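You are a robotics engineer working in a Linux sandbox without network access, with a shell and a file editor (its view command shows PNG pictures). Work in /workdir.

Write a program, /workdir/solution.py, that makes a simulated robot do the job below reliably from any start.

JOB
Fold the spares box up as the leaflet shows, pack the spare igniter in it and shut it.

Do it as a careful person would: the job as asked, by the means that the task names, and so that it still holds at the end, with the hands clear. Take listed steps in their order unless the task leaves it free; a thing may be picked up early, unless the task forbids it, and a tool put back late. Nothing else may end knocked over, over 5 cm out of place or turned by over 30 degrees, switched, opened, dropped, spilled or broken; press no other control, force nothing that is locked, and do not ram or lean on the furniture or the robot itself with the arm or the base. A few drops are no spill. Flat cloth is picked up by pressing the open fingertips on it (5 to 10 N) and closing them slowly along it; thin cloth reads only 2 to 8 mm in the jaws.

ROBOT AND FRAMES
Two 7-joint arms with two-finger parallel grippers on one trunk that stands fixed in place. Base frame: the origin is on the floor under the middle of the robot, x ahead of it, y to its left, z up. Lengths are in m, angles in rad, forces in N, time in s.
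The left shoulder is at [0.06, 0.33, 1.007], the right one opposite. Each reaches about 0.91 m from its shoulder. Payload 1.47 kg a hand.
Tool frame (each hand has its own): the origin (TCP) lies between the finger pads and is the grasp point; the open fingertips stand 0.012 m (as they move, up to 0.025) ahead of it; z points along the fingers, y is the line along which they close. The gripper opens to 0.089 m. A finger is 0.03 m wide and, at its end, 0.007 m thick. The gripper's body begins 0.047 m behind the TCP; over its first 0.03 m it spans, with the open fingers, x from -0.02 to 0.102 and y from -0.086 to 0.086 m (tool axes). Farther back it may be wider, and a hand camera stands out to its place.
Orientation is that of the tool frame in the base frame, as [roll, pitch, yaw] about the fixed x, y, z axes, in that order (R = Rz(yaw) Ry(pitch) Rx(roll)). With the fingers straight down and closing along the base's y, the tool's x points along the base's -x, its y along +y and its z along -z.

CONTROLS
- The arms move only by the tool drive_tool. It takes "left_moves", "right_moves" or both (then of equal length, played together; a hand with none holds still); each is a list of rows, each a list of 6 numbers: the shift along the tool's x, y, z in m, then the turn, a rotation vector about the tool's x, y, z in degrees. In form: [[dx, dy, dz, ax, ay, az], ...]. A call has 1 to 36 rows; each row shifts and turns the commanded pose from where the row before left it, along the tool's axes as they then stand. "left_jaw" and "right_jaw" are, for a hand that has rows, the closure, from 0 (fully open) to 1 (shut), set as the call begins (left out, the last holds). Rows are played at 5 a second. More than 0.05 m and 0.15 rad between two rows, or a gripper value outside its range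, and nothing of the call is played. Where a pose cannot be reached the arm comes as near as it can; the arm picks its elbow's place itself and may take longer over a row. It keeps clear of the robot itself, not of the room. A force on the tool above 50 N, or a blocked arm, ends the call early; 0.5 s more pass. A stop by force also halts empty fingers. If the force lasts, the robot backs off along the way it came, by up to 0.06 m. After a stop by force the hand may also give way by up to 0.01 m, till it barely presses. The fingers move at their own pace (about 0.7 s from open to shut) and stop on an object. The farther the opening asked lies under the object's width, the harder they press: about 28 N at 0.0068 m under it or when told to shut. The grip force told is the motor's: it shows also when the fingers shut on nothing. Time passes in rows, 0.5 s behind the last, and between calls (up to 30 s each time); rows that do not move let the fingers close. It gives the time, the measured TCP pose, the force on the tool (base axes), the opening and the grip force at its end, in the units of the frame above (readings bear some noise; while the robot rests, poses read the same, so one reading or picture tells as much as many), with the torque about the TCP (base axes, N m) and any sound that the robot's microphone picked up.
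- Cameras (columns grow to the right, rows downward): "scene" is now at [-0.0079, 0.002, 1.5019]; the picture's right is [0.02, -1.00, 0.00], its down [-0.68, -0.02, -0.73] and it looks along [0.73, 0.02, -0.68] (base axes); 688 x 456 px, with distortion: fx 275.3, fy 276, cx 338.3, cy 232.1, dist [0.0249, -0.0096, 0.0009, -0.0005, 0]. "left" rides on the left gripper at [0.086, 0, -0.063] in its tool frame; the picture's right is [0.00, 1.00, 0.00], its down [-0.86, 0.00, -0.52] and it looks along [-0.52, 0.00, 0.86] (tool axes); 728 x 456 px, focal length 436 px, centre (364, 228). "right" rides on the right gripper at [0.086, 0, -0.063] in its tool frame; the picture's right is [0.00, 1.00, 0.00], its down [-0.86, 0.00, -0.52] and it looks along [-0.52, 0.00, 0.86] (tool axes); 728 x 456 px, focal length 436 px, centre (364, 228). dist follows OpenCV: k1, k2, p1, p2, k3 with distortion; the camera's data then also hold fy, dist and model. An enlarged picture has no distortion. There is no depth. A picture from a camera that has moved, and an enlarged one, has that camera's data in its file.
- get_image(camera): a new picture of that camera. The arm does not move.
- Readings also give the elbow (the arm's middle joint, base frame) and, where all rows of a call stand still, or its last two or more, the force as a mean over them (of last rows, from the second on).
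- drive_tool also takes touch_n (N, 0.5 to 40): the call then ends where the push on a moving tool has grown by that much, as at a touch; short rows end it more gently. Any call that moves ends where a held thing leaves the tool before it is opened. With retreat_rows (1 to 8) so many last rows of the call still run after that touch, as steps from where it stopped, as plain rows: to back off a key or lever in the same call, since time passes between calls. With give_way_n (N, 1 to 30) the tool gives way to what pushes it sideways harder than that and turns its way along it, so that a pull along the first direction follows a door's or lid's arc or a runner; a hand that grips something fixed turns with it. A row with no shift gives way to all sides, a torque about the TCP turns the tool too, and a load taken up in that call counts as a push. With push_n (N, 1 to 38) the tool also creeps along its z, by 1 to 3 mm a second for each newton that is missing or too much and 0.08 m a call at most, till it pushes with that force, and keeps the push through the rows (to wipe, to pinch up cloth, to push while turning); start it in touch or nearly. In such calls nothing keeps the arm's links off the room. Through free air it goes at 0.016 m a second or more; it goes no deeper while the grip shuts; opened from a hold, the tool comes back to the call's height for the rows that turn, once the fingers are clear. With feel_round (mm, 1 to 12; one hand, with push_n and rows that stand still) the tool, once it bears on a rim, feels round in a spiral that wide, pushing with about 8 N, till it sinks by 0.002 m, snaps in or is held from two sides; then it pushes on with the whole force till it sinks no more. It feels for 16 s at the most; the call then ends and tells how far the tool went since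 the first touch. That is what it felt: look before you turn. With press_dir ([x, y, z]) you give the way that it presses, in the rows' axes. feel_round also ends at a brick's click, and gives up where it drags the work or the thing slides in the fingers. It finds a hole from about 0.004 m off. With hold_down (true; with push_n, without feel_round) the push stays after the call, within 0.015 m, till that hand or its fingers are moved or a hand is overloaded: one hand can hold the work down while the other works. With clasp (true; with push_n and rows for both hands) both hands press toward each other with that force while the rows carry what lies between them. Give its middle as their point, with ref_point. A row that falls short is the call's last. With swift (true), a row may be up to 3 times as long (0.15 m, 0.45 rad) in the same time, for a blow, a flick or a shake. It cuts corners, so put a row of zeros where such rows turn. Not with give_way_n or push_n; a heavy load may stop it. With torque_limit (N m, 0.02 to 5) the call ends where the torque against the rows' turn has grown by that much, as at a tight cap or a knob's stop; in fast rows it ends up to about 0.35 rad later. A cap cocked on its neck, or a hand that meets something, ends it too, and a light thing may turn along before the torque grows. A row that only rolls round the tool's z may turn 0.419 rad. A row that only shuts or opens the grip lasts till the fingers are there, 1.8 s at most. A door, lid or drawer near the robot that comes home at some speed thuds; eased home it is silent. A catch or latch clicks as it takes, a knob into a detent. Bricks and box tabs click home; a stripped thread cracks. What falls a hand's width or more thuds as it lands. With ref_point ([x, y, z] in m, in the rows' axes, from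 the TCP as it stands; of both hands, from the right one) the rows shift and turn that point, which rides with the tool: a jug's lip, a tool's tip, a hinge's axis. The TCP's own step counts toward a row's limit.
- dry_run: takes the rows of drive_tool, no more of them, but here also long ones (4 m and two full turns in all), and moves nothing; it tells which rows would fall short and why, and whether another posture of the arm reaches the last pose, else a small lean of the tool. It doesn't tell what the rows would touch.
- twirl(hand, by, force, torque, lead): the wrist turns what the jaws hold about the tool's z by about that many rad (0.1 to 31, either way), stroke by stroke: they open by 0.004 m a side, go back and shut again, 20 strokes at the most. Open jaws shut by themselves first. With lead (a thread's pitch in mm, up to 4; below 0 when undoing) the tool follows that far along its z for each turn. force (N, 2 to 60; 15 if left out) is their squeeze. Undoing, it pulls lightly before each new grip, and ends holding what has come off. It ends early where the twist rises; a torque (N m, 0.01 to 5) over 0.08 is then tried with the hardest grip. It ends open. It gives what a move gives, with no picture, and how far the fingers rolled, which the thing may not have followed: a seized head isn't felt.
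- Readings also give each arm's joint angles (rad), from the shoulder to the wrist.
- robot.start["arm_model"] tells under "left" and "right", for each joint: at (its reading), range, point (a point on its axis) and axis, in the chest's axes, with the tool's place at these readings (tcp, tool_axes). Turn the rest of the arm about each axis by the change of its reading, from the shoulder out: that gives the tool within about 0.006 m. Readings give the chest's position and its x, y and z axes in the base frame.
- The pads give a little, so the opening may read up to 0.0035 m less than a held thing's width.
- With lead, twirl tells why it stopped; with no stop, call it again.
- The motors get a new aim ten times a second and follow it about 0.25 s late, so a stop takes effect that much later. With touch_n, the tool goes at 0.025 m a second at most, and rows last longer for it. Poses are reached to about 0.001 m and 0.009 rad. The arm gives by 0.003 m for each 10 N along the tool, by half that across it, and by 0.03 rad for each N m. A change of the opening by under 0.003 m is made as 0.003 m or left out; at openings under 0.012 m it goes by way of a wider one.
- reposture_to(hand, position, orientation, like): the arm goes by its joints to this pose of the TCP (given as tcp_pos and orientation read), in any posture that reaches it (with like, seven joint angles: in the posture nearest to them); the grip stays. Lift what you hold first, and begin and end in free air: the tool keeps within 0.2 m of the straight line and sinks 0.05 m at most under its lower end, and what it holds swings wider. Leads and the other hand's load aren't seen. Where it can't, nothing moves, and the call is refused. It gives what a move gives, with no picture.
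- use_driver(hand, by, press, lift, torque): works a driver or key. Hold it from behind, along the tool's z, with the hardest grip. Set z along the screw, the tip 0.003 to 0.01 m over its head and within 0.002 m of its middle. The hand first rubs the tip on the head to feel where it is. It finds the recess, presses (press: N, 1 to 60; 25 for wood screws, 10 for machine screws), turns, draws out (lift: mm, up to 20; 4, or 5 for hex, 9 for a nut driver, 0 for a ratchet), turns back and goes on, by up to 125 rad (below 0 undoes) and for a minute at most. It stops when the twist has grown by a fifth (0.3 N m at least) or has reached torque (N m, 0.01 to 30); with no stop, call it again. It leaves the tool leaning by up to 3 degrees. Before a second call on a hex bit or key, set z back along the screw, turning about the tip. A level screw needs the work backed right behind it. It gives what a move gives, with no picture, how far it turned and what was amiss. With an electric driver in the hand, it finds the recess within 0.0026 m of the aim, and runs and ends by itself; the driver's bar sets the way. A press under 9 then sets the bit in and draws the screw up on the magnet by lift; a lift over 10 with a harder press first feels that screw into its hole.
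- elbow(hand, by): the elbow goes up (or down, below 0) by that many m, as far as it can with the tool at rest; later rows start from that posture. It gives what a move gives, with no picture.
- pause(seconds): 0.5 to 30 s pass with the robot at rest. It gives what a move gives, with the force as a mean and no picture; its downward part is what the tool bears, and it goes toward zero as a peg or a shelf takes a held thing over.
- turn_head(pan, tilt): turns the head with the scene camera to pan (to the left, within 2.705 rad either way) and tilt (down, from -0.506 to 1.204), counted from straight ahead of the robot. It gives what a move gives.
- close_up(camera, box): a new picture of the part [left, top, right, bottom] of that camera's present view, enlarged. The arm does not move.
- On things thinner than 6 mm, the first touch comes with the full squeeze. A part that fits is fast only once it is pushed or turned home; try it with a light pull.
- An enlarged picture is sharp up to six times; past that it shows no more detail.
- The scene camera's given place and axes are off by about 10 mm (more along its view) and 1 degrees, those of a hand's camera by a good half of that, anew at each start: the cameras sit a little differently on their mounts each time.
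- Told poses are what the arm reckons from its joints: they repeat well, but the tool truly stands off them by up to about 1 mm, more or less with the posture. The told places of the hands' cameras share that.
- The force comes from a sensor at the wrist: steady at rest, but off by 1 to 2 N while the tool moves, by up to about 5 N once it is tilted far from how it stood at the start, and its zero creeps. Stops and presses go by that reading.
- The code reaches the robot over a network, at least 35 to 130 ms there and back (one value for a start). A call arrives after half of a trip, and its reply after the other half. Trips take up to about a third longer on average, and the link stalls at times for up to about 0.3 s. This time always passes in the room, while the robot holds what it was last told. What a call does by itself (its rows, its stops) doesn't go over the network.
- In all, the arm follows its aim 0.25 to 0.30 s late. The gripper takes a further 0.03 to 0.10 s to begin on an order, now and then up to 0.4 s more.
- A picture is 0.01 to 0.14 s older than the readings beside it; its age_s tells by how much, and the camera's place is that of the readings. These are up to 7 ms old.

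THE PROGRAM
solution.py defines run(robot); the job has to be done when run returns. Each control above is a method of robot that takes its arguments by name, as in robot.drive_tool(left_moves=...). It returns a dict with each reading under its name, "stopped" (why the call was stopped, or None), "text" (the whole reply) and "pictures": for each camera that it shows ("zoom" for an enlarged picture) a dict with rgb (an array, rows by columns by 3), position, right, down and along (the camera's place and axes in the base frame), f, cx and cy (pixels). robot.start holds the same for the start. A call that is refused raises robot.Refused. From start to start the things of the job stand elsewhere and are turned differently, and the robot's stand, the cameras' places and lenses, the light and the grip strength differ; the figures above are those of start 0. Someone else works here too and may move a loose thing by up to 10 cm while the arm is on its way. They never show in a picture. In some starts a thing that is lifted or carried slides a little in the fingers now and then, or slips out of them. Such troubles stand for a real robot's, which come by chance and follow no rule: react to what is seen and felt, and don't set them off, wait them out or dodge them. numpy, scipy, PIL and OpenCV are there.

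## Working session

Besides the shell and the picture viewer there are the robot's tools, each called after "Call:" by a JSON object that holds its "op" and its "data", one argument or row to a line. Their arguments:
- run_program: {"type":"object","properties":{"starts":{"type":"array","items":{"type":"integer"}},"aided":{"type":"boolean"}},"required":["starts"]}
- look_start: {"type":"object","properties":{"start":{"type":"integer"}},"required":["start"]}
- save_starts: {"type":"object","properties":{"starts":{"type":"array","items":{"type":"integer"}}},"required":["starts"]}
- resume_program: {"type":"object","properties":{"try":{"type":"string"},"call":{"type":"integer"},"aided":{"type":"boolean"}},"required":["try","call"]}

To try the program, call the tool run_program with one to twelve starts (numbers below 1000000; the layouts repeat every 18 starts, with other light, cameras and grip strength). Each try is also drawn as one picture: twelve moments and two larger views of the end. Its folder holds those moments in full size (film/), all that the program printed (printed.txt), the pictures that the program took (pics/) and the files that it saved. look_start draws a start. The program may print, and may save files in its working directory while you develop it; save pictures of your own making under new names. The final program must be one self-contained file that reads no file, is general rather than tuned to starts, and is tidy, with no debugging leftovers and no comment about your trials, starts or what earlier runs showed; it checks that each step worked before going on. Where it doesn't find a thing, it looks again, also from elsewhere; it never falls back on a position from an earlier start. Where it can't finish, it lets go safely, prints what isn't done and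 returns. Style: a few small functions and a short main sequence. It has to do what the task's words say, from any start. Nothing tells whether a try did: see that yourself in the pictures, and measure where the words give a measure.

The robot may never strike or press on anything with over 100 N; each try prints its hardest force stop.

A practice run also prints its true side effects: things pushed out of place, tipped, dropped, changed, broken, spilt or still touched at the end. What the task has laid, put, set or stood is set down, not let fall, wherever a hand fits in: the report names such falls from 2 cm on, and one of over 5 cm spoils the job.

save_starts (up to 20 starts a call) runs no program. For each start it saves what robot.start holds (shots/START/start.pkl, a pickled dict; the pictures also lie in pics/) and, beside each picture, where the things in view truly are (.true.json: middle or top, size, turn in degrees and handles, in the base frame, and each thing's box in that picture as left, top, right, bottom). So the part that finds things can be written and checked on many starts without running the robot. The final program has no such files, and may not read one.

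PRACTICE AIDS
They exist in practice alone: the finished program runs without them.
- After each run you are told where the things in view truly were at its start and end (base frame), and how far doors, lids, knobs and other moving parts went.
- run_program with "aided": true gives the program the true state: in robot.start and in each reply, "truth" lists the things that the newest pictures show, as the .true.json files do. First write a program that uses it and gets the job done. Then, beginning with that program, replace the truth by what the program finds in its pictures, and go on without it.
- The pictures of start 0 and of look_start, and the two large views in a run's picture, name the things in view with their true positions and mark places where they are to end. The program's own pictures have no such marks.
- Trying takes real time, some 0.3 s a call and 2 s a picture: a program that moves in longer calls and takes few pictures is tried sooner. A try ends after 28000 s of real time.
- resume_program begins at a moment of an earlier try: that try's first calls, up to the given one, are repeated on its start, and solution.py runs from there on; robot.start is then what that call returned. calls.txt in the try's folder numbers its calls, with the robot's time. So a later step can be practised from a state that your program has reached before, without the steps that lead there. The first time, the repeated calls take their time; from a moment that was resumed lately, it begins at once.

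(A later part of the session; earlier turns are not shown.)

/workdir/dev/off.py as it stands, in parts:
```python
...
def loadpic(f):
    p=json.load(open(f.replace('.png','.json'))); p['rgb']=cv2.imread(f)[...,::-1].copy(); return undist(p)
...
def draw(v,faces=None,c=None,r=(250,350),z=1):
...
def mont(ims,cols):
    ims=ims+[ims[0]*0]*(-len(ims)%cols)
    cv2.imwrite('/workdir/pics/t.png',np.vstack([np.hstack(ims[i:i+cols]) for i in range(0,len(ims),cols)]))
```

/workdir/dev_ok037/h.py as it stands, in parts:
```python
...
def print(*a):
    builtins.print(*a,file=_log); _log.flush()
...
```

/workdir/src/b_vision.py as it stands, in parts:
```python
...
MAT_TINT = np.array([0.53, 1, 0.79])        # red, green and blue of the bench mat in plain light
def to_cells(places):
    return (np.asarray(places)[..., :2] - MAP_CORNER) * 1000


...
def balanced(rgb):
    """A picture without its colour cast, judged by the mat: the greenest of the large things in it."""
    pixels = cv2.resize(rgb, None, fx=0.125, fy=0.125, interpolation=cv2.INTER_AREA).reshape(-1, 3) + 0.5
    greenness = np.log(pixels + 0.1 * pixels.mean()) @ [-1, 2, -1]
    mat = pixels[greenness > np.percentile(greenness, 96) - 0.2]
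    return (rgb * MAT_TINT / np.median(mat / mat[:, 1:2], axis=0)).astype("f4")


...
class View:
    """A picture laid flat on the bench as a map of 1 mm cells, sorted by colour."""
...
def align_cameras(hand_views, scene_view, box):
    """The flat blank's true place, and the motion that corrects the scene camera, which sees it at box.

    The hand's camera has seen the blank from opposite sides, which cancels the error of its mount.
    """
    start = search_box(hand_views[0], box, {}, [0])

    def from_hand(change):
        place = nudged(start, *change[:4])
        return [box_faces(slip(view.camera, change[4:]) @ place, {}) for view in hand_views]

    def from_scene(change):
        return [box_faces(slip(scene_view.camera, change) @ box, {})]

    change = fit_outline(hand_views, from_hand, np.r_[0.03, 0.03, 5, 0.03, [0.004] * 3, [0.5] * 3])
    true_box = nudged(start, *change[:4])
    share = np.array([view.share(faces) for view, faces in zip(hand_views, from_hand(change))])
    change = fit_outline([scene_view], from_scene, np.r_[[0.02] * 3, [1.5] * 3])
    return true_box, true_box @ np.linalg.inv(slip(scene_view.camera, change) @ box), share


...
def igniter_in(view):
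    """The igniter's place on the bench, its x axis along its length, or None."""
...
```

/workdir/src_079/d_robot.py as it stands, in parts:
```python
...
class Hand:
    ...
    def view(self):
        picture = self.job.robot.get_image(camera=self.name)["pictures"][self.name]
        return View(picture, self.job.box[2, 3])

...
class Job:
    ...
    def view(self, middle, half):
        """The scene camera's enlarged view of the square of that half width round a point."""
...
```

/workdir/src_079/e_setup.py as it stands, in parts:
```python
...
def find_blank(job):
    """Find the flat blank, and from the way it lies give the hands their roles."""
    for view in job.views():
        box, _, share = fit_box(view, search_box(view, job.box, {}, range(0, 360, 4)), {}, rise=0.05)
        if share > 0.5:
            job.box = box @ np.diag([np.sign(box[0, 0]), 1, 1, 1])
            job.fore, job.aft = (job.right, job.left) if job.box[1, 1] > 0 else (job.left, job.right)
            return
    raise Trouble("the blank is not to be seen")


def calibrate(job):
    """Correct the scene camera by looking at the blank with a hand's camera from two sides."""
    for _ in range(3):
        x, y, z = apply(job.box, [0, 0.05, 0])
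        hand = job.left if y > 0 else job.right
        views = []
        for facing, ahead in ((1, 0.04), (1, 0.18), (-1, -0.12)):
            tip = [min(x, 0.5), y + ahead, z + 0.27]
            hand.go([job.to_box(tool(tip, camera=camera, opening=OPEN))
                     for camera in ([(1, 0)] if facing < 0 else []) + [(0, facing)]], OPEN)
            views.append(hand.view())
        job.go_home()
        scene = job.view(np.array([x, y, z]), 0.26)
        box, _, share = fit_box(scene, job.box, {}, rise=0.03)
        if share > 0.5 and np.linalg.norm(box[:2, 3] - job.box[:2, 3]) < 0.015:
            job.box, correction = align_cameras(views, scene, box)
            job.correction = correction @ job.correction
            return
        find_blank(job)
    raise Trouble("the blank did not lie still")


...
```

```bash
cd /workdir && python3 - <<'E'
def sub(f,a,b):
    s=open(f).read(); assert s.count(a)==1,(f,a,s.count(a)); open(f,'w').write(s.replace(a,b))
f='src/b_vision.py'
sub(f,'share = np.array([view.share(faces) for view, faces in zip(hand_views, from_hand(change))])','share = min(view.share(faces) for view, faces in zip(hand_views, from_hand(change)))')
sub(f,'''    """The flat blank's true place, and the motion that corrects the scene camera, which sees it at box.

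    The hand's camera has seen the blank from opposite sides, which cancels the error of its mount.
''','''    """The flat blank's true place, the motion that corrects the scene camera, and how well the views fit.

    The scene camera sees the blank at box. The hand's camera has seen it from opposite sides,
    which cancels the error of its mount.
''')
f='src/e_setup.py'
sub(f,'''        if share > 0.5:
            job.box = box @''','''        if share > 0.4:
            job.box = box @''')
sub(f,'''        if share > 0.5 and np.linalg.norm(box[:2, 3] - job.box[:2, 3]) < 0.015:
            job.box, correction = align_cameras(views, scene, box)
            job.correction = correction @ job.correction
            return
''','''        if share > 0.4 and np.linalg.norm(box[:2, 3] - job.box[:2, 3]) < 0.015:
            box, correction, share = align_cameras(views, scene, box)
            if share > 0.6:
                job.box, job.correction = box, correction @ job.correction
                return
''')
sub(f,'the blank did not lie still','the cameras do not agree on where the blank lies')
E
grep -n "misses" src/*.py dev/harness.py; cat src/f_*.py
```

```text
# ---------------------------------------------------------------- folding

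def hold_floor(job, out):
    """Pin the box's floor to the bench with the aft hand, against a push from the side out."""
    job.aft.touch()
    job.aft.bear(23 * UP - 2 * out, tries=7)


def feel_edge(hand, out):
    """Slide a fingertip in along the bench until it presses firmly on the card's edge."""
    for _ in range(14):
        push, lift = hand.force() @ out, hand.force()[2]
        if push > 9:
            return
        hand.shift(np.clip((lift - 3) * 0.00025, -0.0007, 0.0007) * UP
                   - np.clip((11 - push) * 0.0005, 0.0008, 0.002) * out)
    raise Trouble("the finger did not feel the card's edge")


def pry_up(job, out, edge, width, angle, push, finger):
    """Catch a flat panel's edge on the fore hand's pad and lift it until it stays off the bench.

    edge is the edge's distance from the box's middle, width that from the crease that is to give,
    push the force kept on the edge and finger(distance, height) the hand's pose.
    """
    def lifted(a):
        return (0.002 + width * sin(a)) * UP - width * (1 - cos(a) + min(a / 14, 1) / 14) * out

    fore, aft = job.fore, job.aft
    fore.touch()
    height = fore.tip(out)[2]
    hold_floor(job, out)
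    fore.go(finger(edge + 0.004, height - 0.0005), step=0.003)
    feel_edge(fore, out)
    found, pinned, start = fore.tip(out) @ out, aft.tip(), fore.aim()
    for a in np.linspace(0, angle, 10)[1:]:
        start = shifted(start, np.clip((fore.force() @ out - push) * 0.0003, -0.0005, 0.002) * out)
        fore.go(shifted(start, lifted(a)), step=0.002)
    fore.go([shifted(fore.aim(), 0.7 * width * out - 0.013 * UP), finger(edge + 0.007, 0.003)], step=0.006)
    job.box = job.box @ pose((found - edge + (aft.tip() - pinned) @ out) * out)


def release_floor(job):
    job.aft.go(shifted(job.aft.at(), 0.012 * UP), step=0.005)


def fold_side(job, s, name):
    """Fold the near (s = -1) or far (1) side up, well past upright since it springs back."""
    fore, out = job.fore, np.array([s, 0, 0])

    def finger(distance, height, late=0):
        return pad([s * distance, -0.014 - 0.015 * late, height], out, (6 * s, -14 * late), (0, -1))

    def pushing(a):
        radius = np.interp(a, [80, 95], [0.048, 0.039])
        inset = np.interp(a, [45, 80], [0.0045, 0.001])
        overlap = np.interp(a, [0, 40, 80, 95], [0.006, 0.009, 0.009, 0])
        return finger(HALF_WIDTH + CARD / 2 * sin(a) + radius * cos(a) - inset,
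                      CARD / 2 * (1 - cos(a)) + radius * sin(a) - overlap, np.interp(a, [50, 100], [0, 1]))

    job.arrive({fore: finger(0.145, 0.012), job.aft: tool([-0.02 * s, 0.016, 0.02], (0, 27), (0, 1))},
               {fore: OPEN, job.aft: 0})
    if job.angles[name] < 15:
        pry_up(job, out, HALF_WIDTH + 0.048, 0.048, 40, 11, finger)
    else:
        hold_floor(job, out)
        fore.go(finger(0.141, 0.003), step=0.006)
    fore.go([pushing(a) for a in (10, 20, 30, 40, 50, 60, 70, 80, 95, 110, 125, 135, 141)], step=0.003)
    for a in range(143, 160, 2):
        if not 2 < np.linalg.norm(fore.force()) < 10.5:
            break
        fore.go(pushing(a))
    felt = np.linalg.norm(fore.force()) > 2
    job.wait(SET_TIME)
    fore.go([pushing(a) for a in (135, 120, 105, 90)]
            + [shifted(pushing(90), 0.02 * out + lift * UP) for lift in (0, 0.03)], step=0.01)
    release_floor(job)
    if not felt:
        raise Trouble(f"the {name} slipped off the finger")
    job.angles.update({ear: SPLAY for ear, panel in PANELS.items() if panel[0] == name})


def fold_ear(job, s, e):
    """Fold a side's front (e = -1) or back (1) ear in while the other hand pinches that side."""
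    pusher, keeper = (job.fore, job.aft) if e < 0 else (job.aft, job.fore)

    def pushing(a, gap=0.0, height=0.024):
        along, normal = np.array([-s * sin(a), e * cos(a)]), np.array([s * cos(a), e * sin(a)])
        finger = max(np.abs(normal) @ [0.006, 0.015], np.abs(normal) @ [0.013, 0.008])
        place = [s * 0.087, e * 0.063] + 0.037 * along + (CARD / 2 + finger + gap) * normal
        return tool([*place, height], (0, 15 * e), (0, e))

    pinch = tool([s * 0.0868, -e * 0.018, 0.016], (s, -20 * e), (0, -e))
    job.arrive({keeper: shifted(pinch, 0.05 * UP), pusher: pushing(-45, 0.008, 0.07)},
               {keeper: 0.033, pusher: 0})
    job.lower({keeper: pinch, pusher: pushing(-45, 0.008)})
    if not 0.001 < keeper.grip(0) < 0.005:
        raise Trouble("the side is not between the fingers")
    pusher.go([pushing(a) for a in (-20, 0, 20, 40, 60, 80, 100, 120, 135, 148)], step=0.008)
    job.wait(SET_TIME)
    pusher.go([*map(pushing, (130, 110, 90)), pushing(75, 0.008), pushing(75, 0.008, 0.07)], step=0.012)
    keeper.grip(0.033)
    keeper.shift(0.05 * UP, step=0.02)


def raise_front(job):
    """Bend the front wall's creases, so that it stands off the bench. The aft hand stays pressing."""
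    fore, out = job.fore, np.array([0, -1, 0])

    def finger(distance, height):
        return pad([0, -distance, height], out, (0, -6), (1, 0))

    def pushing(a):
        return finger(HALF_DEPTH + CARD / 2 * sin(a) + 0.101 * cos(a) - np.interp(a, [0, 30], [0.004, 0.007]),
                      CARD / 2 + 0.101 * sin(a) - np.interp(a, [0, 20, 60], [0.008, 0.012, 0.02]))

    bent = job.angles["front"] + job.angles["top"] > 15
    job.arrive({fore: finger(0.19, 0.06) if bent else finger(0.18, 0.012),
                job.aft: tool([0, 0.026, 0.02], (0, 38))}, {fore: OPEN, job.aft: 0})
    if bent:
        hold_floor(job, out)
        return
    pry_up(job, out, HALF_DEPTH + 0.101, 0.055, 61, 6, finger)
    fore.go([pushing(a) for a in (6, 13, 20, 30, 40, 50, 60, 70, 80)], step=0.004)
    fore.go([pushing(60), pushing(45), finger(0.19, 0.06)], step=0.015)


def squeeze_front(job):
    """Pinch the front wall's layers together, pulling inward while the tabs drag. Tells their thickness."""
    fore = job.fore
    if fore.grip(0) > 0.028:
        return fore.told("opening")
    job.aft.bear(22 * UP)
    fore.bear([0, 0, 0])
    for pull in ([0, 6, 0], [0, 12, 0], [0, 12, -4], [0, 12, -4], [0, 15, -6], [0, 15, -6]):
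        if fore.told("opening") < 0.0097:
            break
        fore.bear(pull, tries=2)
    fore.bear([0, 0, 0])
    return fore.told("opening")


def front_finger(y, height, lean=15, opening=0.05):
    """The fore hand with its leading fingertip y inside the front wall's crease."""
    return pad([0.03, y - HALF_DEPTH, height], [0, 1, 0], (0, -lean), (1, 0), opening)


def bend_front_over(job):
    """Push the front wall up. One finger then keeps it upright while the other presses its top over."""
    fore = job.fore
    if job.angles["front"] < 38:
        fore.go(front_finger(-0.125, 0.1), step=0.03)
        fore.go(front_finger(-0.12, 0.045), 0.05, step=0.02)
        fore.go([front_finger(-0.012 - 0.085 * cos(a), 0.085 * sin(a)) for a in (35, 50, 65, 80, 90)],
                step=0.008)
    else:
        fore.go([front_finger(-0.045, height) for height in (0.12, 0.07)], 0.05, step=0.02)
    fore.go([front_finger(y, height, 45, 0.034) for y, height in ((-0.018, 0.07), (0.021, 0.066))], 0.036,
            step=0.005)
    fore.go(front_finger(0.021, 0.043, 45, 0.034), step=0.004)
    fore.go([front_finger(0.035, 0.056, 40), front_finger(0.04, 0.035, 8)], 0.053, step=0.006)


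def roll_front(job):
    """Roll the front wall over the ears, bring the inner wall down and squeeze the layers together."""
    fore = job.fore
    raise_front(job)
    bend_front_over(job)
    fore.go([front_finger(0.043, 0.026, 0), front_finger(0.034, 0.018, 0, 0.036)], step=0.006)
    fore.grip(0.0375)
    fore.go(front_finger(0.032, 0.0055, 0, 0.036), step=0.004)
    fore.grip(0.028)
    fore.go(front_finger(0.024, 0.0055, 0, 0.027), step=0.004)
    layers = squeeze_front(job)
    fore.grip(0.033)
    fore.go(shifted(fore.at(), 0.07 * UP), step=0.02)
    release_floor(job)
    if not 0.007 < layers < 0.011:
        raise Trouble("the inner wall did not come down against the front wall")


def seat_tabs(job):
    """Press on the front wall's top until the inner wall's tabs click into their slots."""
    fore = job.fore
    job.arrive({fore: shifted(front_grip(0.065), [0, 0.002, 0])}, {fore: 0})
    fore.touch()
    for force in (9, 18, 27):
        fore.bear(force * UP, tries=3)
    job.wait(SET_TIME)
    fore.go(shifted(fore.at(), 0.012 * UP), step=0.005)
    if job.clicks < 2:
        raise Trouble("the tabs did not click home")


def crease_back(job):
    """Fold the back wall up by tipping the tray over it, and set the tray down again."""
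    def tipped(a):
        return np.linalg.inv(folded({"back": a})["back"]) @ front_grip()

    take_front_wall(job)
    job.aft.go([tipped(a) for a in (*range(10, 81, 10), 86)], step=0.02, turn=6)
    job.wait(SET_TIME)
    job.aft.go([tipped(a) for a in range(80, -1, -10)], step=0.03, turn=6)
    release_front_wall(job)


def flap_grip(back, flap, gap=0.0):
    """The hand's pose round the flap, reaching in from the flap's free edge."""
    hand = turn_about(np.zeros(3), [-90, 0, 0]) @ tool([0, 0, gap])
    return folded({"back": back, "flap": flap})["flap"] @ shifted(hand, [0, 0.247, CARD / 2])


def fold_wing(job, s, back):
    """Sweep a wing of the lid in with the side of the fore hand's fingers."""
    fore, lid = job.fore, folded({"back": back})["lid"]
    axis, beside = np.array([sin(15), cos(15)]), np.array([-cos(15), sin(15)])

    def finger(edge):
        x, z = edge - 0.015 * beside
        return lid @ tool([s * (0.082 + x), 0.188, CARD / 2 + z], (15 * s, 6))

    def pushing(a, gap=0.0):
        along, late = np.array([cos(a), sin(a)]), np.interp(a, [60, 80], [0, 1])
        inset = np.interp(a, [0, 8, 40, 70], [0.002, 0.004, 0.003, 0]) - gap
        on_edge = 0.041 * along - 0.013 * axis + inset * beside
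        on_face = 0.03 * along + CARD / 2 * np.array([sin(a), -cos(a)])
        return finger((1 - late) * on_edge + late * on_face)

    fore.go(finger(np.array([0.052, 0.05])), 0)
    fore.go([finger(np.array([0.052, 0])), pushing(0, 0.012)], step=0.015)
    free = fore.force()
    stages = 0, 4, 8, 15, 25, 35, 45, 60, 70, 80, 95, 110, 125, 140, 150, 163
    fore.go([pushing(a) for a in stages], step=0.003)
    felt = np.linalg.norm(fore.force() - free) > 1.2
    job.wait(SET_TIME)
    fore.go([pushing(a) for a in range(145, 80, -15)] + [finger(np.array([0.045, 0.06]))], step=0.01)
    if not felt:
        raise Trouble("a wing slipped off the finger")


def fold_wings_and_flap(job):
    """Hold the lid by its flap, fold the wings in, then bend the flap only so far that it stays springy."""
    aft, back, flap = job.aft, job.angles["back"] + 5, job.angles["flap"]
    job.look()
    aft.go([shifted(aft.aim(), 0.12 * UP), shifted(flap_grip(back, flap, 0.07), 0.05 * UP),
            flap_grip(back, flap, 0.06)], OPEN)
    aft.go(flap_grip(back, flap), step=0.02)
    if not 0.001 < aft.grip(0) < 0.005:
        raise Trouble("the flap is not between the fingers")
    aft.go(flap_grip(55, 0), step=0.01, turn=5)
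    for s in (-1, 1):
        fold_wing(job, s, 55)
    job.fore.go(tool([0, -0.25, 0.14], (0, -20)))
    aft.go([flap_grip(55, a) for a in (20, 40, 60, 80, 95)], step=0.01, turn=5)
    job.wait(SET_TIME)
    aft.go(flap_grip(52, 57), step=0.01, turn=6)
    aft.grip(0.047)
    aft.go(flap_grip(52, 57, 0.05), step=0.02)
    aft.go([shifted(aft.aim(), 0.08 * UP), tool([0, 0.3, 0.24], (0, 10))])


def pack_igniter(job):
    """Fetch the igniter, carry it low over the front wall and set it on the box's floor."""
    def packed(igniter):
        return np.abs(apply(np.linalg.inv(job.box), igniter[:3, 3])[:2]).max() < 0.03

    fore, high = job.fore, WALL + 0.023
    job.go_home()
    igniter = job.find_igniter(job.spot)
    if packed(igniter):
        return
    pick_igniter(job, fore, igniter)
    job.look()
    way = [0, -0.135, 0.035], [0, -0.12, high], [0, 0, high]
    carry_igniter(fore, [holding(fore, tip) for tip in way])
    job.go_home()
    job.look()
    if not packed(job.find_igniter(job.box[:3, 3])):
        raise Trouble("the igniter does not lie on the box's floor")


def astride(gape):
    """The open hand with one finger behind the back wall and one on the lid, which is open by gape."""
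    lean = gape + np.degrees(np.arcsin((0.013 * cos(gape) + 0.002) / 0.092))
    return pad([0, 0.0688, 0.037], [0, 1, 0], (0, lean), (1, 0))


def prodding(y, z, lean):
    """The shut hand, coming from the front, with the leading edge of its fingertips at y and z."""
    return tool([0, y - 0.015 * cos(lean), z - 0.015 * sin(lean)], (0, -lean), (0, -1))


def swing_lid(job):
    """Stand the back wall up and bring the lid over, while the fore hand keeps the box from sliding."""
    def behind(back, lid, distance, lean=50, gap=0.0):
        under = gap + 0.0035 * abs(sin(back + lid + lean))
        point = apply(folded({"back": back, "lid": lid})["lid"], [0, 0.115 + distance, -under])
        return pad(point, [0, -1, 0], (0, lean), (1, 0), OPEN + 0.007)

    if job.angles["lid"] < 20:
        way = [behind(38, 0, 0.112, gap=0.01), behind(50, 0, 0.112), behind(60, 1, 0.111),
               behind(70, 2, 0.11), behind(80, 3, 0.108), behind(90, 5, 0.105),
               behind(90, 15, 0.098, 51), behind(90, 25, 0.092, 52), behind(90, 35, 0.086, 52)]
    else:
        way = [shifted(astride(62), [0, 0.06, -0.01]), shifted(astride(62), [0, 0.02, -0.008]), astride(62)]
    fore, aft, backstop = job.fore, job.aft, prodding(-0.069, 0.035, 35)
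    job.go({fore: shifted(backstop, [0, -0.05, 0.1]), aft: shifted(way[0], [0, 0.05, 0.08])},
           {fore: 0, aft: OPEN})
    job.look()
    job.go({fore: [shifted(backstop, [0, -0.02, 0]), backstop],
            aft: [shifted(way[0], [0, 0.03, 0.02]), way[0]]}, step=0.02)
    aft.go(way[1:], step=0.008)
    aft.go([astride(gape) for gape in (45, 40, 35, 30, 24)], step=0.005, turn=3)
    fore.shift([0, -0.04, 0], step=0.015)


def tuck_flap(job, flap):
    """Bend the flap in by that angle and lower the lid. Tells whether it slid behind the front wall."""
    def steering(angle, gape=25, gap=0.0):
        _, y, z = apply(folded({"back": 90, "lid": 90 - gape, "flap": angle})["flap"], [0, 0.263, -gap])
        return prodding(y + 0.004, z, 15)

    fore, aft, ready = job.fore, job.aft, steering(55, gap=0.012)
    fore.go([shifted(ready, [0, -0.03, 0]), ready], step=0.015)
    fore.go([steering(angle) for angle in np.linspace(55, flap, 6)], step=0.003)
    job.go({fore: [steering(flap, gape) for gape in (22, 19, 16)],
            aft: [astride(gape) for gape in (21, 18, 15)]}, step=0.003, turn=2)
    fore.shift([0, -0.06, 0.03], step=0.015)
    free = aft.force()[2]
    for gape in (11, 7, 3, -1):
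        aft.go(astride(gape), step=0.003, turn=2)
        if aft.force()[2] > free + 4.2:
            aft.go([astride(gape) for gape in (15, 20, 24)], step=0.003, turn=2)
            return False
    return True


def shut_lid(job):
    """Bring the lid over, tuck its flap in and see that it stays shut without a hand on it."""
    swing_lid(job)
    if any(tuck_flap(job, flap) for flap in (107, 114, 121)):
        job.wait(SET_TIME)
    job.aft.shift([0, 0.009, 0.03], step=0.003)
    job.aft.shift(0.08 * UP, step=0.02)
    job.go_home()
    job.angles.update(back=88, lid=90, flap=90)
    job.look("back", "lid")
    if job.angles["back"] + job.angles["lid"] < 172:
        raise Trouble("the lid stands ajar")
```

```bash
cd /workdir && cat > dev/u8.py <<'E'
# igniter and masks: previous vision against balanced vision, plain and under a strong cast
import glob,json,sys
N={}; exec(open('/workdir/dev/off.py').read(),N)
O={}
for f in sorted(glob.glob('/workdir/src_079/[a-b]_*.py')): exec(open(f).read(),O)
import numpy as np,cv2
rng=np.random.default_rng(int(sys.argv[1])); n=0; D=[]
for d in sorted(glob.glob('runs/08[01]_*'))[int(sys.argv[1])::2]:
    if '5010' in d: continue
    for f in sorted(glob.glob(d+'/pics/*.png'))[4:]:
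        p=N['loadpic'](f); q=dict(p,rgb=np.clip(p['rgb']*np.exp(rng.uniform(-.3,.3,3)*[1,.5,1]+rng.uniform(-.6,.1)),0,255).astype('u1'))
        a=O['View'](p,.74); n+=1; ia=O['igniter_in'](a)
        for tag,pp in(('plain',p),('cast',q)):
            b=N['View'](pp,.74); ib=N['igniter_in'](b)
            w=np.s_[150:650,450:1200]; dc=(a.card^b.card)[w].sum()/max(1,a.card[w].sum()); dm=(a.mat^b.mat)[w].sum()/max(1,a.mat[w].sum()); D.append((dc if a.card[w].sum()>8000 else 0,dm,tag,f))
            if (ia is None)!=(ib is None) or ia is not None and np.linalg.norm((ia-ib)[:2,3])>0.003: print('IGN',tag,f,None if ia is None else ia[:2,3].round(3),None if ib is None else ib[:2,3].round(3))
print(n,'card diff',np.percentile([x[0] for x in D],[50,90,99,100]).round(3),'mat',np.percentile([x[1] for x in D],[50,90,99,100]).round(3))
for k in(0,1):
    for x in sorted(D,key=lambda x:-x[k])[:3]: print(k,'%.2f %.2f'%x[:2],*x[2:])
E
(python3 dev/u8.py 0 > /tmp/a.txt &  python3 dev/u8.py 1 > /tmp/b.txt; wait); cat /tmp/a.txt /tmp/b.txt
```

```text
IGN cast runs/080_start5006/pics/108_zoom.png [ 0.5 -0.3] None
IGN plain runs/080_start5006/pics/123_zoom.png None [ 0.5 -0.3]
IGN cast runs/080_start5006/pics/157_zoom.png [ 0.5 -0.3] None
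398 card diff [0.  0.  0.  0.3] mat [0. 0. 0. 0.]
0 0.27 0.01 cast runs/080_start5002/pics/125_zoom.png
0 0.02 0.01 plain runs/080_start5000/pics/017_left.png
0 0.02 0.01 cast runs/080_start5000/pics/017_left.png
1 0.00 0.02 plain runs/080_start5002/pics/210_zoom.png
1 0.00 0.02 cast runs/080_start5006/pics/014_left.png
1 0.00 0.02 plain runs/080_start5002/pics/072_zoom.png
IGN plain runs/081_start5011/pics/124_zoom.png None [ 0.6 -0.3]
IGN cast runs/081_start5011/pics/124_zoom.png None [ 0.6 -0.3]
IGN cast runs/081_start5011/pics/126_zoom.png [ 0.6 -0.3] None
IGN plain runs/081_start5015/pics/011_left.png None [ 0.6 -0.2]
IGN cast runs/081_start5015/pics/011_left.png None [ 0.6 -0.2]
445 card diff [0.  0.  0.  0.4] mat [0. 0. 0. 0.]
0 0.37 0.02 cast runs/081_start5017/pics/137_zoom.png
0 0.09 0.03 cast runs/081_start5017/pics/141_zoom.png
0 0.02 0.02 plain runs/081_start5017/pics/139_zoom.png
1 0.09 0.03 cast runs/081_start5017/pics/141_zoom.png
1 0.01 0.03 plain runs/081_start5017/pics/273_zoom.png
1 0.01 0.03 cast runs/081_start5017/pics/273_zoom.png
```

```bash
cd /workdir && cat > dev/u9.py <<'E'
exec(open('/workdir/dev/off.py').read())
ims=[]
for f in('runs/080_start5002/pics/125_zoom.png','runs/081_start5017/pics/137_zoom.png','runs/081_start5011/pics/124_zoom.png'):
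    p=loadpic(f); ims.append(cv2.resize(p['rgb'][...,::-1],(390,280)))
    a=View(p,.74); res=[]
    for g in [(r,gg,b) for r in(.75,1,1.35) for gg in(.87,1.15) for b in(.75,1,1.35)]:
        v=View(dict(p,rgb=np.clip(p['rgb']*np.array(g),0,255).astype('u1')),.74); res.append(((a.card^v.card).sum(),g,v))
    res.sort(key=lambda r:-r[0]); print([(int(r[0]),r[1]) for r in res[:6]])
    for v in(a,res[0][2]): ims.append(cv2.resize(draw(v,c=to_cells([.52,0]),r=(280,390)),(390,280)))
mont(ims,3)
E
python3 dev/u9.py
```

```text
[(34582, (0.75, 1.15, 1.35)), (34459, (1, 1.15, 1.35)), (337, (0.75, 0.87, 1.35)), (235, (1.35, 0.87, 1)), (233, (1.35, 0.87, 0.75)), (230, (1.35, 1.15, 1))]
[(74155, (1.35, 0.87, 1.35)), (73935, (1.35, 1.15, 1.35)), (73902, (1.35, 0.87, 1)), (73898, (1.35, 1.15, 1)), (73736, (1.35, 0.87, 0.75)), (73724, (1.35, 1.15, 0.75))]
[(40, (1, 1.15, 0.75)), (38, (1.35, 1.15, 0.75)), (32, (1, 1.15, 1.35)), (28, (0.75, 1.15, 0.75)), (28, (1.35, 0.87, 0.75)), (27, (0.75, 0.87, 1.35))]
```

View /workdir/pics/t.png

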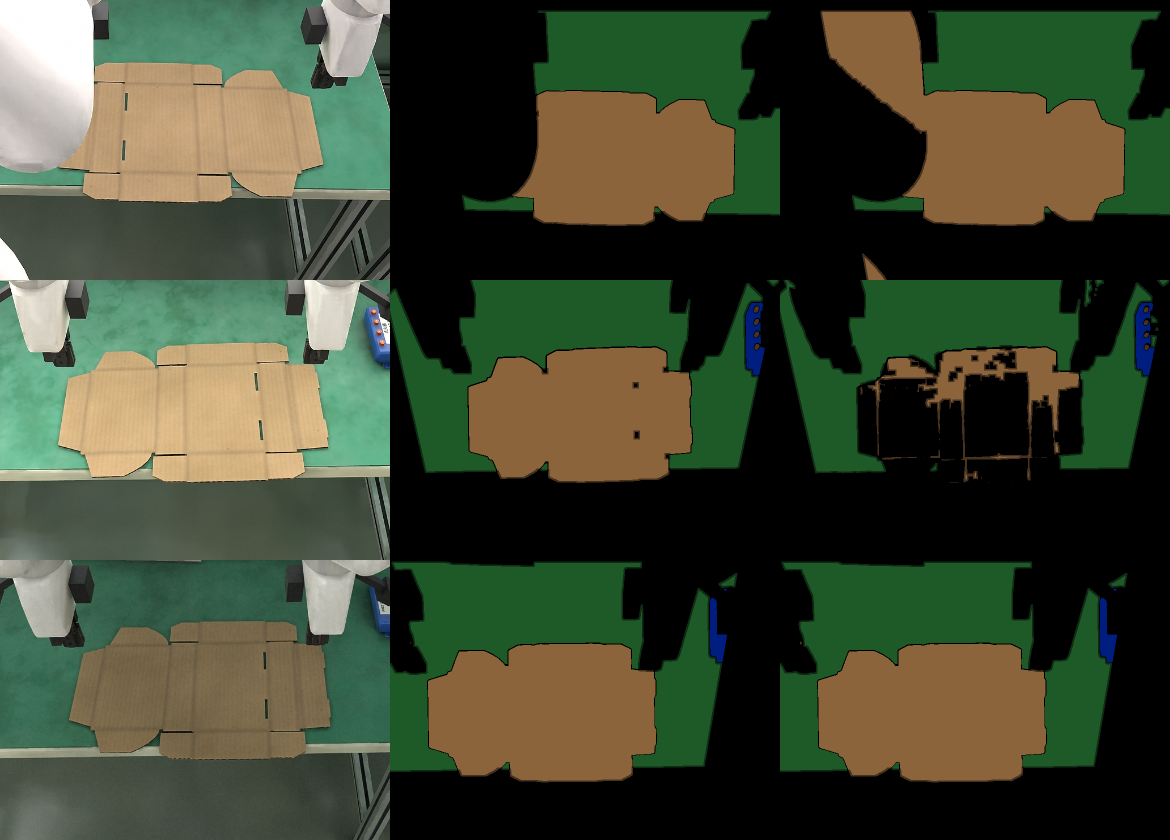

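```bash
cd /workdir && python3 - <<'E'
def sub(f,a,b):
    s=open(f).read(); assert s.count(a)==1,(f,a,s.count(a)); open(f,'w').write(s.replace(a,b))
sub('src/b_vision.py','''    return (rgb * MAT_TINT / np.median(mat / mat[:, 1:2], axis=0)).astype("f4")
''','''    plain = (rgb * MAT_TINT / np.median(mat / mat[:, 1:2], axis=0)).astype("f4")
    overexposed = rgb >= 250
    return np.where(overexposed, plain.max(axis=2, keepdims=True), plain)
''')
E
python3 dev/u9.py; python3 - <<'E'
exec(open('/workdir/dev/off.py').read())
p=loadpic('/workdir/runs/081_start5010/pics/009_zoom.png')
t=time.process_time(); balanced(p['rgb']); print('cpu',time.process_time()-t)
for im in (p['rgb']*0, p['rgb']*0+255):
    v=View(dict(p,rgb=im),.74); print(v.card.sum(),v.mat.sum(),igniter_in(v))
E
awk 'length>110' src/*.py; dev/mk.sh dev; cat dev/sum.sh dev/fits.sh
```

```text
[(139, (1.35, 0.87, 1.35)), (135, (1.35, 1.15, 1.35)), (129, (1.35, 0.87, 1)), (126, (1.35, 0.87, 0.75)), (121, (1.35, 1.15, 1)), (119, (1.35, 1.15, 0.75))]
[(384, (1.35, 0.87, 1.35)), (362, (1.35, 0.87, 0.75)), (362, (1.35, 0.87, 1)), (320, (1.35, 1.15, 1.35)), (304, (1.35, 1.15, 0.75)), (304, (1.35, 1.15, 1))]
[(40, (1, 1.15, 0.75)), (38, (1.35, 1.15, 0.75)), (32, (1, 1.15, 1.35)), (28, (0.75, 1.15, 0.75)), (28, (1.35, 0.87, 0.75)), (27, (0.75, 0.87, 1.35))]
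cpu 0.020441379999999953
0 0 None
0 0 None
1477 solution.py
#!/bin/bash
# sum.sh RUNPREFIX
cd /workdir; for x in runs/$1*; do echo "## $x $(grep -c 'held thing' $x/log.txt) held-stops; $(grep to_stand $x/log.txt | grep == | cut -c18-95 | tr '\n' ';')"; grep -E '!!|END|Error' $x/log.txt | grep -v -E "POSTURE|held thing|click${2}" | cut -c1-${W:-150} | head -${H:-14}; grep -v '^$' $x/printed.txt | tail -3; done
cd /workdir; for d in runs/$1*; do echo -n "${d:14}: "; sed -n '/== get_ready/,$p' $d/log.txt | grep 'fit q' | awk '{printf "%s ", substr($3,3)}'; echo; done
```

Call:
{"op": "run_program", "data": {
  "starts": [5010,3003,2009,2049,3047,5017],
  "aided": true
}}

```text
start 5010: the program ran to its end; ended at 821 s after 390 calls; force stops 0; side effects: none; picture: runs/087_start5010/film.png
truly, at the start (base frame, m): spares box middle [0.509, 0.024, 0.741], turned -22.0 degrees; spare igniter middle [0.65, -0.214, 0.756], turned -124.0 degrees; spares box inside top [0.509, 0.025, 0.743], turned -22.0 degrees; spares box right front ear middle [0.576, -0.104, 0.741], turned to -0.0 degrees (shut 90.0, open 0.0); spares box left back ear middle [0.44, 0.149, 0.741], turned to 0.0 degrees (shut 90.0, open 0.0); spares box left side middle [0.406, 0.066, 0.741], turned to -0.0 degrees (shut 90.0, open 0.0); spares box inner wall middle [0.454, -0.111, 0.741], turned to 0.0 degrees (shut 90.0, open 0.0); spares box wall top middle [0.464, -0.086, 0.741], turned to -0.0 degrees (shut 90.0, open 0.0); spares box left lid wing middle [0.484, 0.227, 0.741], turned to 0.0 degrees (shut 90.0, open 0.0); spares box left front ear middle [0.371, -0.02, 0.741], turned to -0.0 degrees (shut 90.0, open 0.0); spares box front wall middle [0.474, -0.06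, 0.741], turned to -0.0 degrees (shut 90.0, open 0.0); spares box back wall middle [0.543, 0.108, 0.741], turned to -0.0 degrees (shut 90.0, open 0.0); spares box right side middle [0.611, -0.018, 0.741], turned to 0.0 degrees (shut 90.0, open 0.0); spares box lid middle [0.575, 0.187, 0.741], turned to -0.0 degrees (shut 90.0, open 0.0); spares box lid flap middle [0.606, 0.262, 0.741], turned to 0.0 degrees (shut 90.0, open 0.0); spares box right back ear middle [0.645, 0.066, 0.741], turned to 0.0 degrees (shut 90.0, open 0.0)
truly, at the end (base frame, m): spares box middle [0.485, 0.03, 0.741], turned 2.0 degrees; spares box inside top [0.485, 0.032, 0.743], turned 2.0 degrees
truly, parts that move: spares box right front ear turns from 90 (shut) to 0 (open) degrees: -0 at the start, -25.8 to 142.8 on the way, 89.6 at the end; spares box left back ear turns from 90 (shut) to 0 (open) degrees: 0 at the start, -22.8 to 143.3 on the way, 89.4 at the end; spares box left side turns from 90 (shut) to 0 (open) degrees: -0 at the start, -0 to 144.3 on the way, 89.2 at the end; spares box inner wall turns from 90 (shut) to 0 (open) degrees: 0 at the start, -1.4 to 108.4 on the way, 90.5 at the end; spares box wall top turns from 90 (shut) to 0 (open) degrees: -0 at the start, -0.2 to 98.3 on the way, 88.6 at the end; spares box left lid wing turns from 90 (shut) to 0 (open) degrees: 0 at the start, 0 to 151.5 on the way, 89.6 at the end; spares box left front ear turns from 90 (shut) to 0 (open) degrees: -0 at the start, -22.8 to 145.9 on the way, 89.6 at the end; spares box front wall turns from 90 (shut) to 0 (open) degrees: -0 at the start, -0.1 to 90.7 on the way, 89.4 at the end

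start 3003: the program ran to its end; ended at 871 s after 418 calls; force stops 0; side effects: none; picture: runs/087_start3003/film.png
truly, at the start (base frame, m): spares box middle [0.394, 0.003, 0.741], turned -40.0 degrees; spare igniter middle [0.506, -0.19, 0.756], turned -64.0 degrees; spares box inside top [0.395, 0.004, 0.743], turned -40.0 degrees; spares box back wall middle [0.453, 0.072, 0.741], turned to -0.0 degrees (shut 90.0, open 0.0); spares box lid middle [0.509, 0.137, 0.741], turned to -0.0 degrees (shut 90.0, open 0.0); spares box left back ear middle [0.369, 0.143, 0.741], turned to 0.0 degrees (shut 90.0, open 0.0); spares box left lid wing middle [0.435, 0.204, 0.741], turned to 0.0 degrees (shut 90.0, open 0.0); spares box lid flap middle [0.561, 0.198, 0.741], turned to 0.0 degrees (shut 90.0, open 0.0); spares box left side middle [0.31, 0.074, 0.741], turned to -0.0 degrees (shut 90.0, open 0.0); spares box right lid wing middle [0.587, 0.074, 0.741], turned to 0.0 degrees (shut 90.0, open 0.0); spares box right back ear middle [0.537, -0.001, 0.741], turned to 0.0 degrees (shut 90.0, open 0.0); spares box right front ear middle [0.418, -0.14, 0.741], turned to -0.0 degrees (shut 90.0, open 0.0); spares box right side middle [0.478, -0.069, 0.741], turned to -0.0 degrees (shut 90.0, open 0.0); spares box front wall middle [0.335, -0.067, 0.741], turned to -0.0 degrees (shut 90.0, open 0.0); spares box wall top middle [0.318, -0.087, 0.741], turned to -0.0 degrees (shut 90.0, open 0.0); spares box inner wall middle [0.3, -0.108, 0.741], turned to -0.0 degrees (shut 90.0, open 0.0)
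truly, at the end (base frame, m): spares box middle [0.379, 0.022, 0.741], turned -3.0 degrees; spare igniter middle [0.381, 0.02, 0.759], turned -3.0 degrees; spares box inside top [0.379, 0.024, 0.743], turned -3.0 degrees
truly, parts that move: spares box back wall turns from 90 (shut) to 0 (open) degrees: -0 at the start, -0.1 to 90.5 on the way, 87.4 at the end; spares box lid turns from 90 (shut) to 0 (open) degrees: -0 at the start, -0.2 to 93.4 on the way, 93.4 at the end; spares box left back ear turns from 90 (shut) to 0 (open) degrees: 0 at the start, -22.9 to 145 on the way, 89.4 at the end; spares box left lid wing turns from 90 (shut) to 0 (open) degrees: 0 at the start, 0 to 153.3 on the way, 90.7 at the end; spares box lid flap turns from 90 (shut) to 0 (open) degrees: 0 at the start, -1.6 to 105.3 on the way, 86.3 at the end; spares box left side turns from 90 (shut) to 0 (open) degrees: -0 at the start, -0 to 144.3 on the way, 89.4 at the end; spares box right lid wing turns from 90 (shut) to 0 (open) degrees: 0 at the start, 0 to 152.4 on the way, 90.3 at the end; spares box right back ear turns from 90 (shut) to 0 (open) degrees: 0 at the start, -27.9 to 148.2 on the way, 89.4 at the end

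start 2009: the program ran to its end; ended at 850 s after 401 calls; force stops 0; side effects: none; picture: runs/087_start2009/film.png
truly, at the start (base frame, m): spares box middle [0.449, 0.187, 0.741], turned 171.0 degrees; spare igniter middle [0.648, -0.221, 0.756], turned -129.0 degrees; spares box inside top [0.449, 0.185, 0.743], turned 171.0 degrees; spares box lid flap middle [0.408, -0.067, 0.741], turned to 0.0 degrees (shut 90.0, open 0.0); spares box lid middle [0.421, 0.013, 0.741], turned to -0.0 degrees (shut 90.0, open 0.0); spares box left lid wing middle [0.519, -0.006, 0.741], turned to 0.0 degrees (shut 90.0, open 0.0); spares box right side middle [0.34, 0.205, 0.741], turned to -0.0 degrees (shut 90.0, open 0.0); spares box front wall middle [0.464, 0.277, 0.741], turned to -0.0 degrees (shut 90.0, open 0.0); spares box right front ear middle [0.355, 0.296, 0.741], turned to -0.0 degrees (shut 90.0, open 0.0); spares box wall top middle [0.468, 0.304, 0.741], turned to -0.0 degrees (shut 90.0, open 0.0); spares box back wall middle [0.434, 0.097, 0.741], turned to -0.0 degrees (shut 90.0, open 0.0); spares box inner wall middle [0.473, 0.33, 0.741], turned to -0.0 degrees (shut 90.0, open 0.0); spares box right back ear middle [0.326, 0.116, 0.741], turned to 0.0 degrees (shut 90.0, open 0.0); spares box right lid wing middle [0.322, 0.026, 0.741], turned to 0.0 degrees (shut 90.0, open 0.0); spares box left side middle [0.558, 0.169, 0.741], turned to -0.0 degrees (shut 90.0, open 0.0); spares box left front ear middle [0.573, 0.26, 0.741], turned to -0.0 degrees (shut 90.0, open 0.0)
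truly, at the end (base frame, m): spares box middle [0.432, -0.1, 0.741], turned -180.0 degrees; spare igniter middle [0.433, -0.101, 0.759], turned -180.0 degrees; spares box back wall middle [0.432, -0.168, 0.766], turned to 87.4 degrees (shut 90.0, open 0.0); spares box lid middle [0.432, -0.107, 0.789], turned to 92.8 degrees (shut 90.0, open 0.0); spares box right lid wing middle [0.35, -0.105, 0.771], turned to 92.8 degrees (shut 90.0, open 0.0); spares box right side middle [0.345, -0.1, 0.766], turned to 89.2 degrees (shut 90.0, open 0.0)
truly, parts that move: spares box lid flap turns from 90 (shut) to 0 (open) degrees: 0 at the start, -0.5 to 106.6 on the way, 86.8 at the end; spares box lid turns from 90 (shut) to 0 (open) degrees: -0 at the start, -0.4 to 92.8 on the way, 92.8 at the end; spares box left lid wing turns from 90 (shut) to 0 (open) degrees: 0 at the start, 0 to 153.8 on the way, 90.6 at the end; spares box right side turns from 90 (shut) to 0 (open) degrees: -0 at the start, -0 to 144.7 on the way, 89.2 at the end; spares box front wall turns from 90 (shut) to 0 (open) degrees: -0 at the start, -0 to 90.7 on the way, 89.4 at the end; spares box right front ear turns from 90 (shut) to 0 (open) degrees: -0 at the start, -24.1 to 146.2 on the way, 89.6 at the end; spares box wall top turns from 90 (shut) to 0 (open) degrees: -0 at the start, -0.1 to 98.3 on the way, 88.8 at the end; spares box back wall turns from 90 (shut) to 0 (open) degrees: -0 at the start, -0.1 to 90.5 on the way, 87.4 at the end

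start 2049: the program ran to its end; ended at 813 s after 378 calls; force stops 0; side effects: none; picture: runs/087_start2049/film.png
truly, at the start (base frame, m): spares box middle [0.394, 0.003, 0.741], turned -40.0 degrees; spare igniter middle [0.506, -0.19, 0.756], turned -64.0 degrees; spares box inside top [0.395, 0.004, 0.743], turned -40.0 degrees; spares box back wall middle [0.453, 0.072, 0.741], turned to -0.0 degrees (shut 90.0, open 0.0); spares box lid middle [0.509, 0.137, 0.741], turned to -0.0 degrees (shut 90.0, open 0.0); spares box left lid wing middle [0.435, 0.204, 0.741], turned to 0.0 degrees (shut 90.0, open 0.0); spares box left back ear middle [0.369, 0.143, 0.741], turned to 0.0 degrees (shut 90.0, open 0.0); spares box right front ear middle [0.418, -0.14, 0.741], turned to -0.0 degrees (shut 90.0, open 0.0); spares box lid flap middle [0.561, 0.198, 0.741], turned to 0.0 degrees (shut 90.0, open 0.0); spares box left side middle [0.31, 0.074, 0.741], turned to -0.0 degrees (shut 90.0, open 0.0); spares box right lid wing middle [0.587, 0.074, 0.741], turned to 0.0 degrees (shut 90.0, open 0.0); spares box right back ear middle [0.537, -0.001, 0.741], turned to 0.0 degrees (shut 90.0, open 0.0); spares box inner wall middle [0.3, -0.108, 0.741], turned to -0.0 degrees (shut 90.0, open 0.0); spares box wall top middle [0.318, -0.087, 0.741], turned to -0.0 degrees (shut 90.0, open 0.0); spares box front wall middle [0.335, -0.067, 0.741], turned to -0.0 degrees (shut 90.0, open 0.0); spares box right side middle [0.478, -0.069, 0.741], turned to -0.0 degrees (shut 90.0, open 0.0)
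truly, at the end (base frame, m): spares box middle [0.374, 0.026, 0.741], turned 1.0 degrees; spare igniter middle [0.375, 0.026, 0.759], turned 1.0 degrees; spares box inside top [0.374, 0.028, 0.743], turned 1.0 degrees; spares box back wall middle [0.373, 0.094, 0.766], turned to 87.4 degrees (shut 90.0, open 0.0)
truly, parts that move: spares box back wall turns from 90 (shut) to 0 (open) degrees: -0 at the start, -0.1 to 90.5 on the way, 87.4 at the end; spares box lid turns from 90 (shut) to 0 (open) degrees: -0 at the start, -0.3 to 93.2 on the way, 93.2 at the end; spares box left lid wing turns from 90 (shut) to 0 (open) degrees: 0 at the start, 0 to 155.4 on the way, 91.9 at the end; spares box left back ear turns from 90 (shut) to 0 (open) degrees: 0 at the start, -22.9 to 144.1 on the way, 89.4 at the end; spares box right front ear turns from 90 (shut) to 0 (open) degrees: -0 at the start, -27.7 to 144.8 on the way, 89.6 at the end; spares box lid flap turns from 90 (shut) to 0 (open) degrees: 0 at the start, -0.7 to 105.3 on the way, 86.4 at the end; spares box left side turns from 90 (shut) to 0 (open) degrees: -0 at the start, -0 to 144.3 on the way, 89.3 at the end; spares box right lid wing turns from 90 (shut) to 0 (open) degrees: 0 at the start, 0 to 156 on the way, 92.4 at the end

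start 3047: the program ran to its end; ended at 861 s after 413 calls; force stops 0; side effects: none; picture: runs/087_start3047/film.png
truly, at the start (base frame, m): spares box middle [0.609, 0.18, 0.741], turned 39.0 degrees; spare igniter middle [0.657, -0.078, 0.756], turned 35.0 degrees; spares box inside top [0.608, 0.181, 0.743], turned 39.0 degrees; spares box lid flap middle [0.446, 0.378, 0.741], turned to 0.0 degrees (shut 90.0, open 0.0); spares box left lid wing middle [0.418, 0.255, 0.741], turned to 0.0 degrees (shut 90.0, open 0.0); spares box lid middle [0.497, 0.316, 0.741], turned to -0.0 degrees (shut 90.0, open 0.0); spares box back wall middle [0.551, 0.25, 0.741], turned to -0.0 degrees (shut 90.0, open 0.0); spares box left back ear middle [0.466, 0.179, 0.741], turned to 0.0 degrees (shut 90.0, open 0.0); spares box right lid wing middle [0.572, 0.381, 0.741], turned to 0.0 degrees (shut 90.0, open 0.0); spares box left front ear middle [0.582, 0.038, 0.741], turned to -0.0 degrees (shut 90.0, open 0.0); spares box right back ear middle [0.637, 0.319, 0.741], turned to 0.0 degrees (shut 90.0, open 0.0); spares box left side middle [0.523, 0.109, 0.741], turned to 0.0 degrees (shut 90.0, open 0.0); spares box right side middle [0.694, 0.25, 0.741], turned to 0.0 degrees (shut 90.0, open 0.0); spares box inner wall middle [0.701, 0.068, 0.741], turned to -0.0 degrees (shut 90.0, open 0.0); spares box wall top middle [0.684, 0.088, 0.741], turned to -0.0 degrees (shut 90.0, open 0.0); spares box front wall middle [0.667, 0.109, 0.741], turned to -0.0 degrees (shut 90.0, open 0.0)
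truly, at the end (base frame, m): spares box middle [0.471, 0.024, 0.741], turned -1.0 degrees
truly, parts that move: spares box lid flap turns from 90 (shut) to 0 (open) degrees: 0 at the start, -0.6 to 106.8 on the way, 86.9 at the end; spares box left lid wing turns from 90 (shut) to 0 (open) degrees: 0 at the start, 0 to 155.3 on the way, 92 at the end; spares box lid turns from 90 (shut) to 0 (open) degrees: -0 at the start, -0.2 to 92.6 on the way, 92.6 at the end; spares box back wall turns from 90 (shut) to 0 (open) degrees: -0 at the start, -0.1 to 90.5 on the way, 87.4 at the end; spares box left back ear turns from 90 (shut) to 0 (open) degrees: 0 at the start, -27.9 to 144.4 on the way, 89.4 at the end; spares box right lid wing turns from 90 (shut) to 0 (open) degrees: 0 at the start, 0 to 153.1 on the way, 90.7 at the end; spares box left front ear turns from 90 (shut) to 0 (open) degrees: -0 at the start, -27.9 to 143.6 on the way, 89.6 at the end; spares box right back ear turns from 90 (shut) to 0 (open) degrees: 0 at the start, -27.9 to 146.4 on the way, 89.4 at the end

start 5017: the program ran to its end; ended at 852 s after 389 calls; force stops 0; side effects: none; picture: runs/087_start5017/film.png
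truly, at the start (base frame, m): spares box middle [0.587, 0.013, 0.741], turned 34.0 degrees; spare igniter middle [0.67, -0.255, 0.756], turned 36.0 degrees; spares box inside top [0.586, 0.014, 0.743], turned 34.0 degrees; spares box lid middle [0.488, 0.159, 0.741], turned to -0.0 degrees (shut 90.0, open 0.0); spares box left lid wing middle [0.404, 0.106, 0.741], turned to 0.0 degrees (shut 90.0, open 0.0); spares box lid flap middle [0.443, 0.226, 0.741], turned to 0.0 degrees (shut 90.0, open 0.0); spares box back wall middle [0.536, 0.088, 0.741], turned to -0.0 degrees (shut 90.0, open 0.0); spares box left back ear middle [0.445, 0.026, 0.741], turned to 0.0 degrees (shut 90.0, open 0.0); spares box right lid wing middle [0.57, 0.217, 0.741], turned to 0.0 degrees (shut 90.0, open 0.0); spares box right back ear middle [0.628, 0.149, 0.741], turned to 0.0 degrees (shut 90.0, open 0.0); spares box left side middle [0.495, -0.049, 0.741], turned to 0.0 degrees (shut 90.0, open 0.0); spares box right side middle [0.678, 0.074, 0.741], turned to -0.0 degrees (shut 90.0, open 0.0); spares box front wall middle [0.637, -0.063, 0.741], turned to -0.0 degrees (shut 90.0, open 0.0); spares box left front ear middle [0.546, -0.126, 0.741], turned to -0.0 degrees (shut 90.0, open 0.0); spares box wall top middle [0.652, -0.086, 0.741], turned to -0.0 degrees (shut 90.0, open 0.0); spares box right front ear middle [0.73, -0.003, 0.741], turned to -0.0 degrees (shut 90.0, open 0.0)
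truly, at the end (base frame, m): spares box middle [0.525, -0.037, 0.741], turned 0.0 degrees; spares box inside top [0.525, -0.035, 0.743], turned 0.0 degrees
truly, parts that move: spares box lid turns from 90 (shut) to 0 (open) degrees: -0 at the start, -0.2 to 92.6 on the way, 92.6 at the end; spares box left lid wing turns from 90 (shut) to 0 (open) degrees: 0 at the start, 0 to 153.5 on the way, 90.9 at the end; spares box lid flap turns from 90 (shut) to 0 (open) degrees: 0 at the start, -0.2 to 103 on the way, 86.9 at the end; spares box back wall turns from 90 (shut) to 0 (open) degrees: -0 at the start, -0.1 to 90.5 on the way, 87.4 at the end; spares box left back ear turns from 90 (shut) to 0 (open) degrees: 0 at the start, -25 to 145.1 on the way, 89.4 at the end; spares box right lid wing turns from 90 (shut) to 0 (open) degrees: 0 at the start, 0 to 156.5 on the way, 92.7 at the end; spares box right back ear turns from 90 (shut) to 0 (open) degrees: 0 at the start, -26.4 to 146.6 on the way, 89.4 at the end; spares box left side turns from 90 (shut) to 0 (open) degrees: 0 at the start, 0 to 145.1 on the way, 89.2 at the end
```

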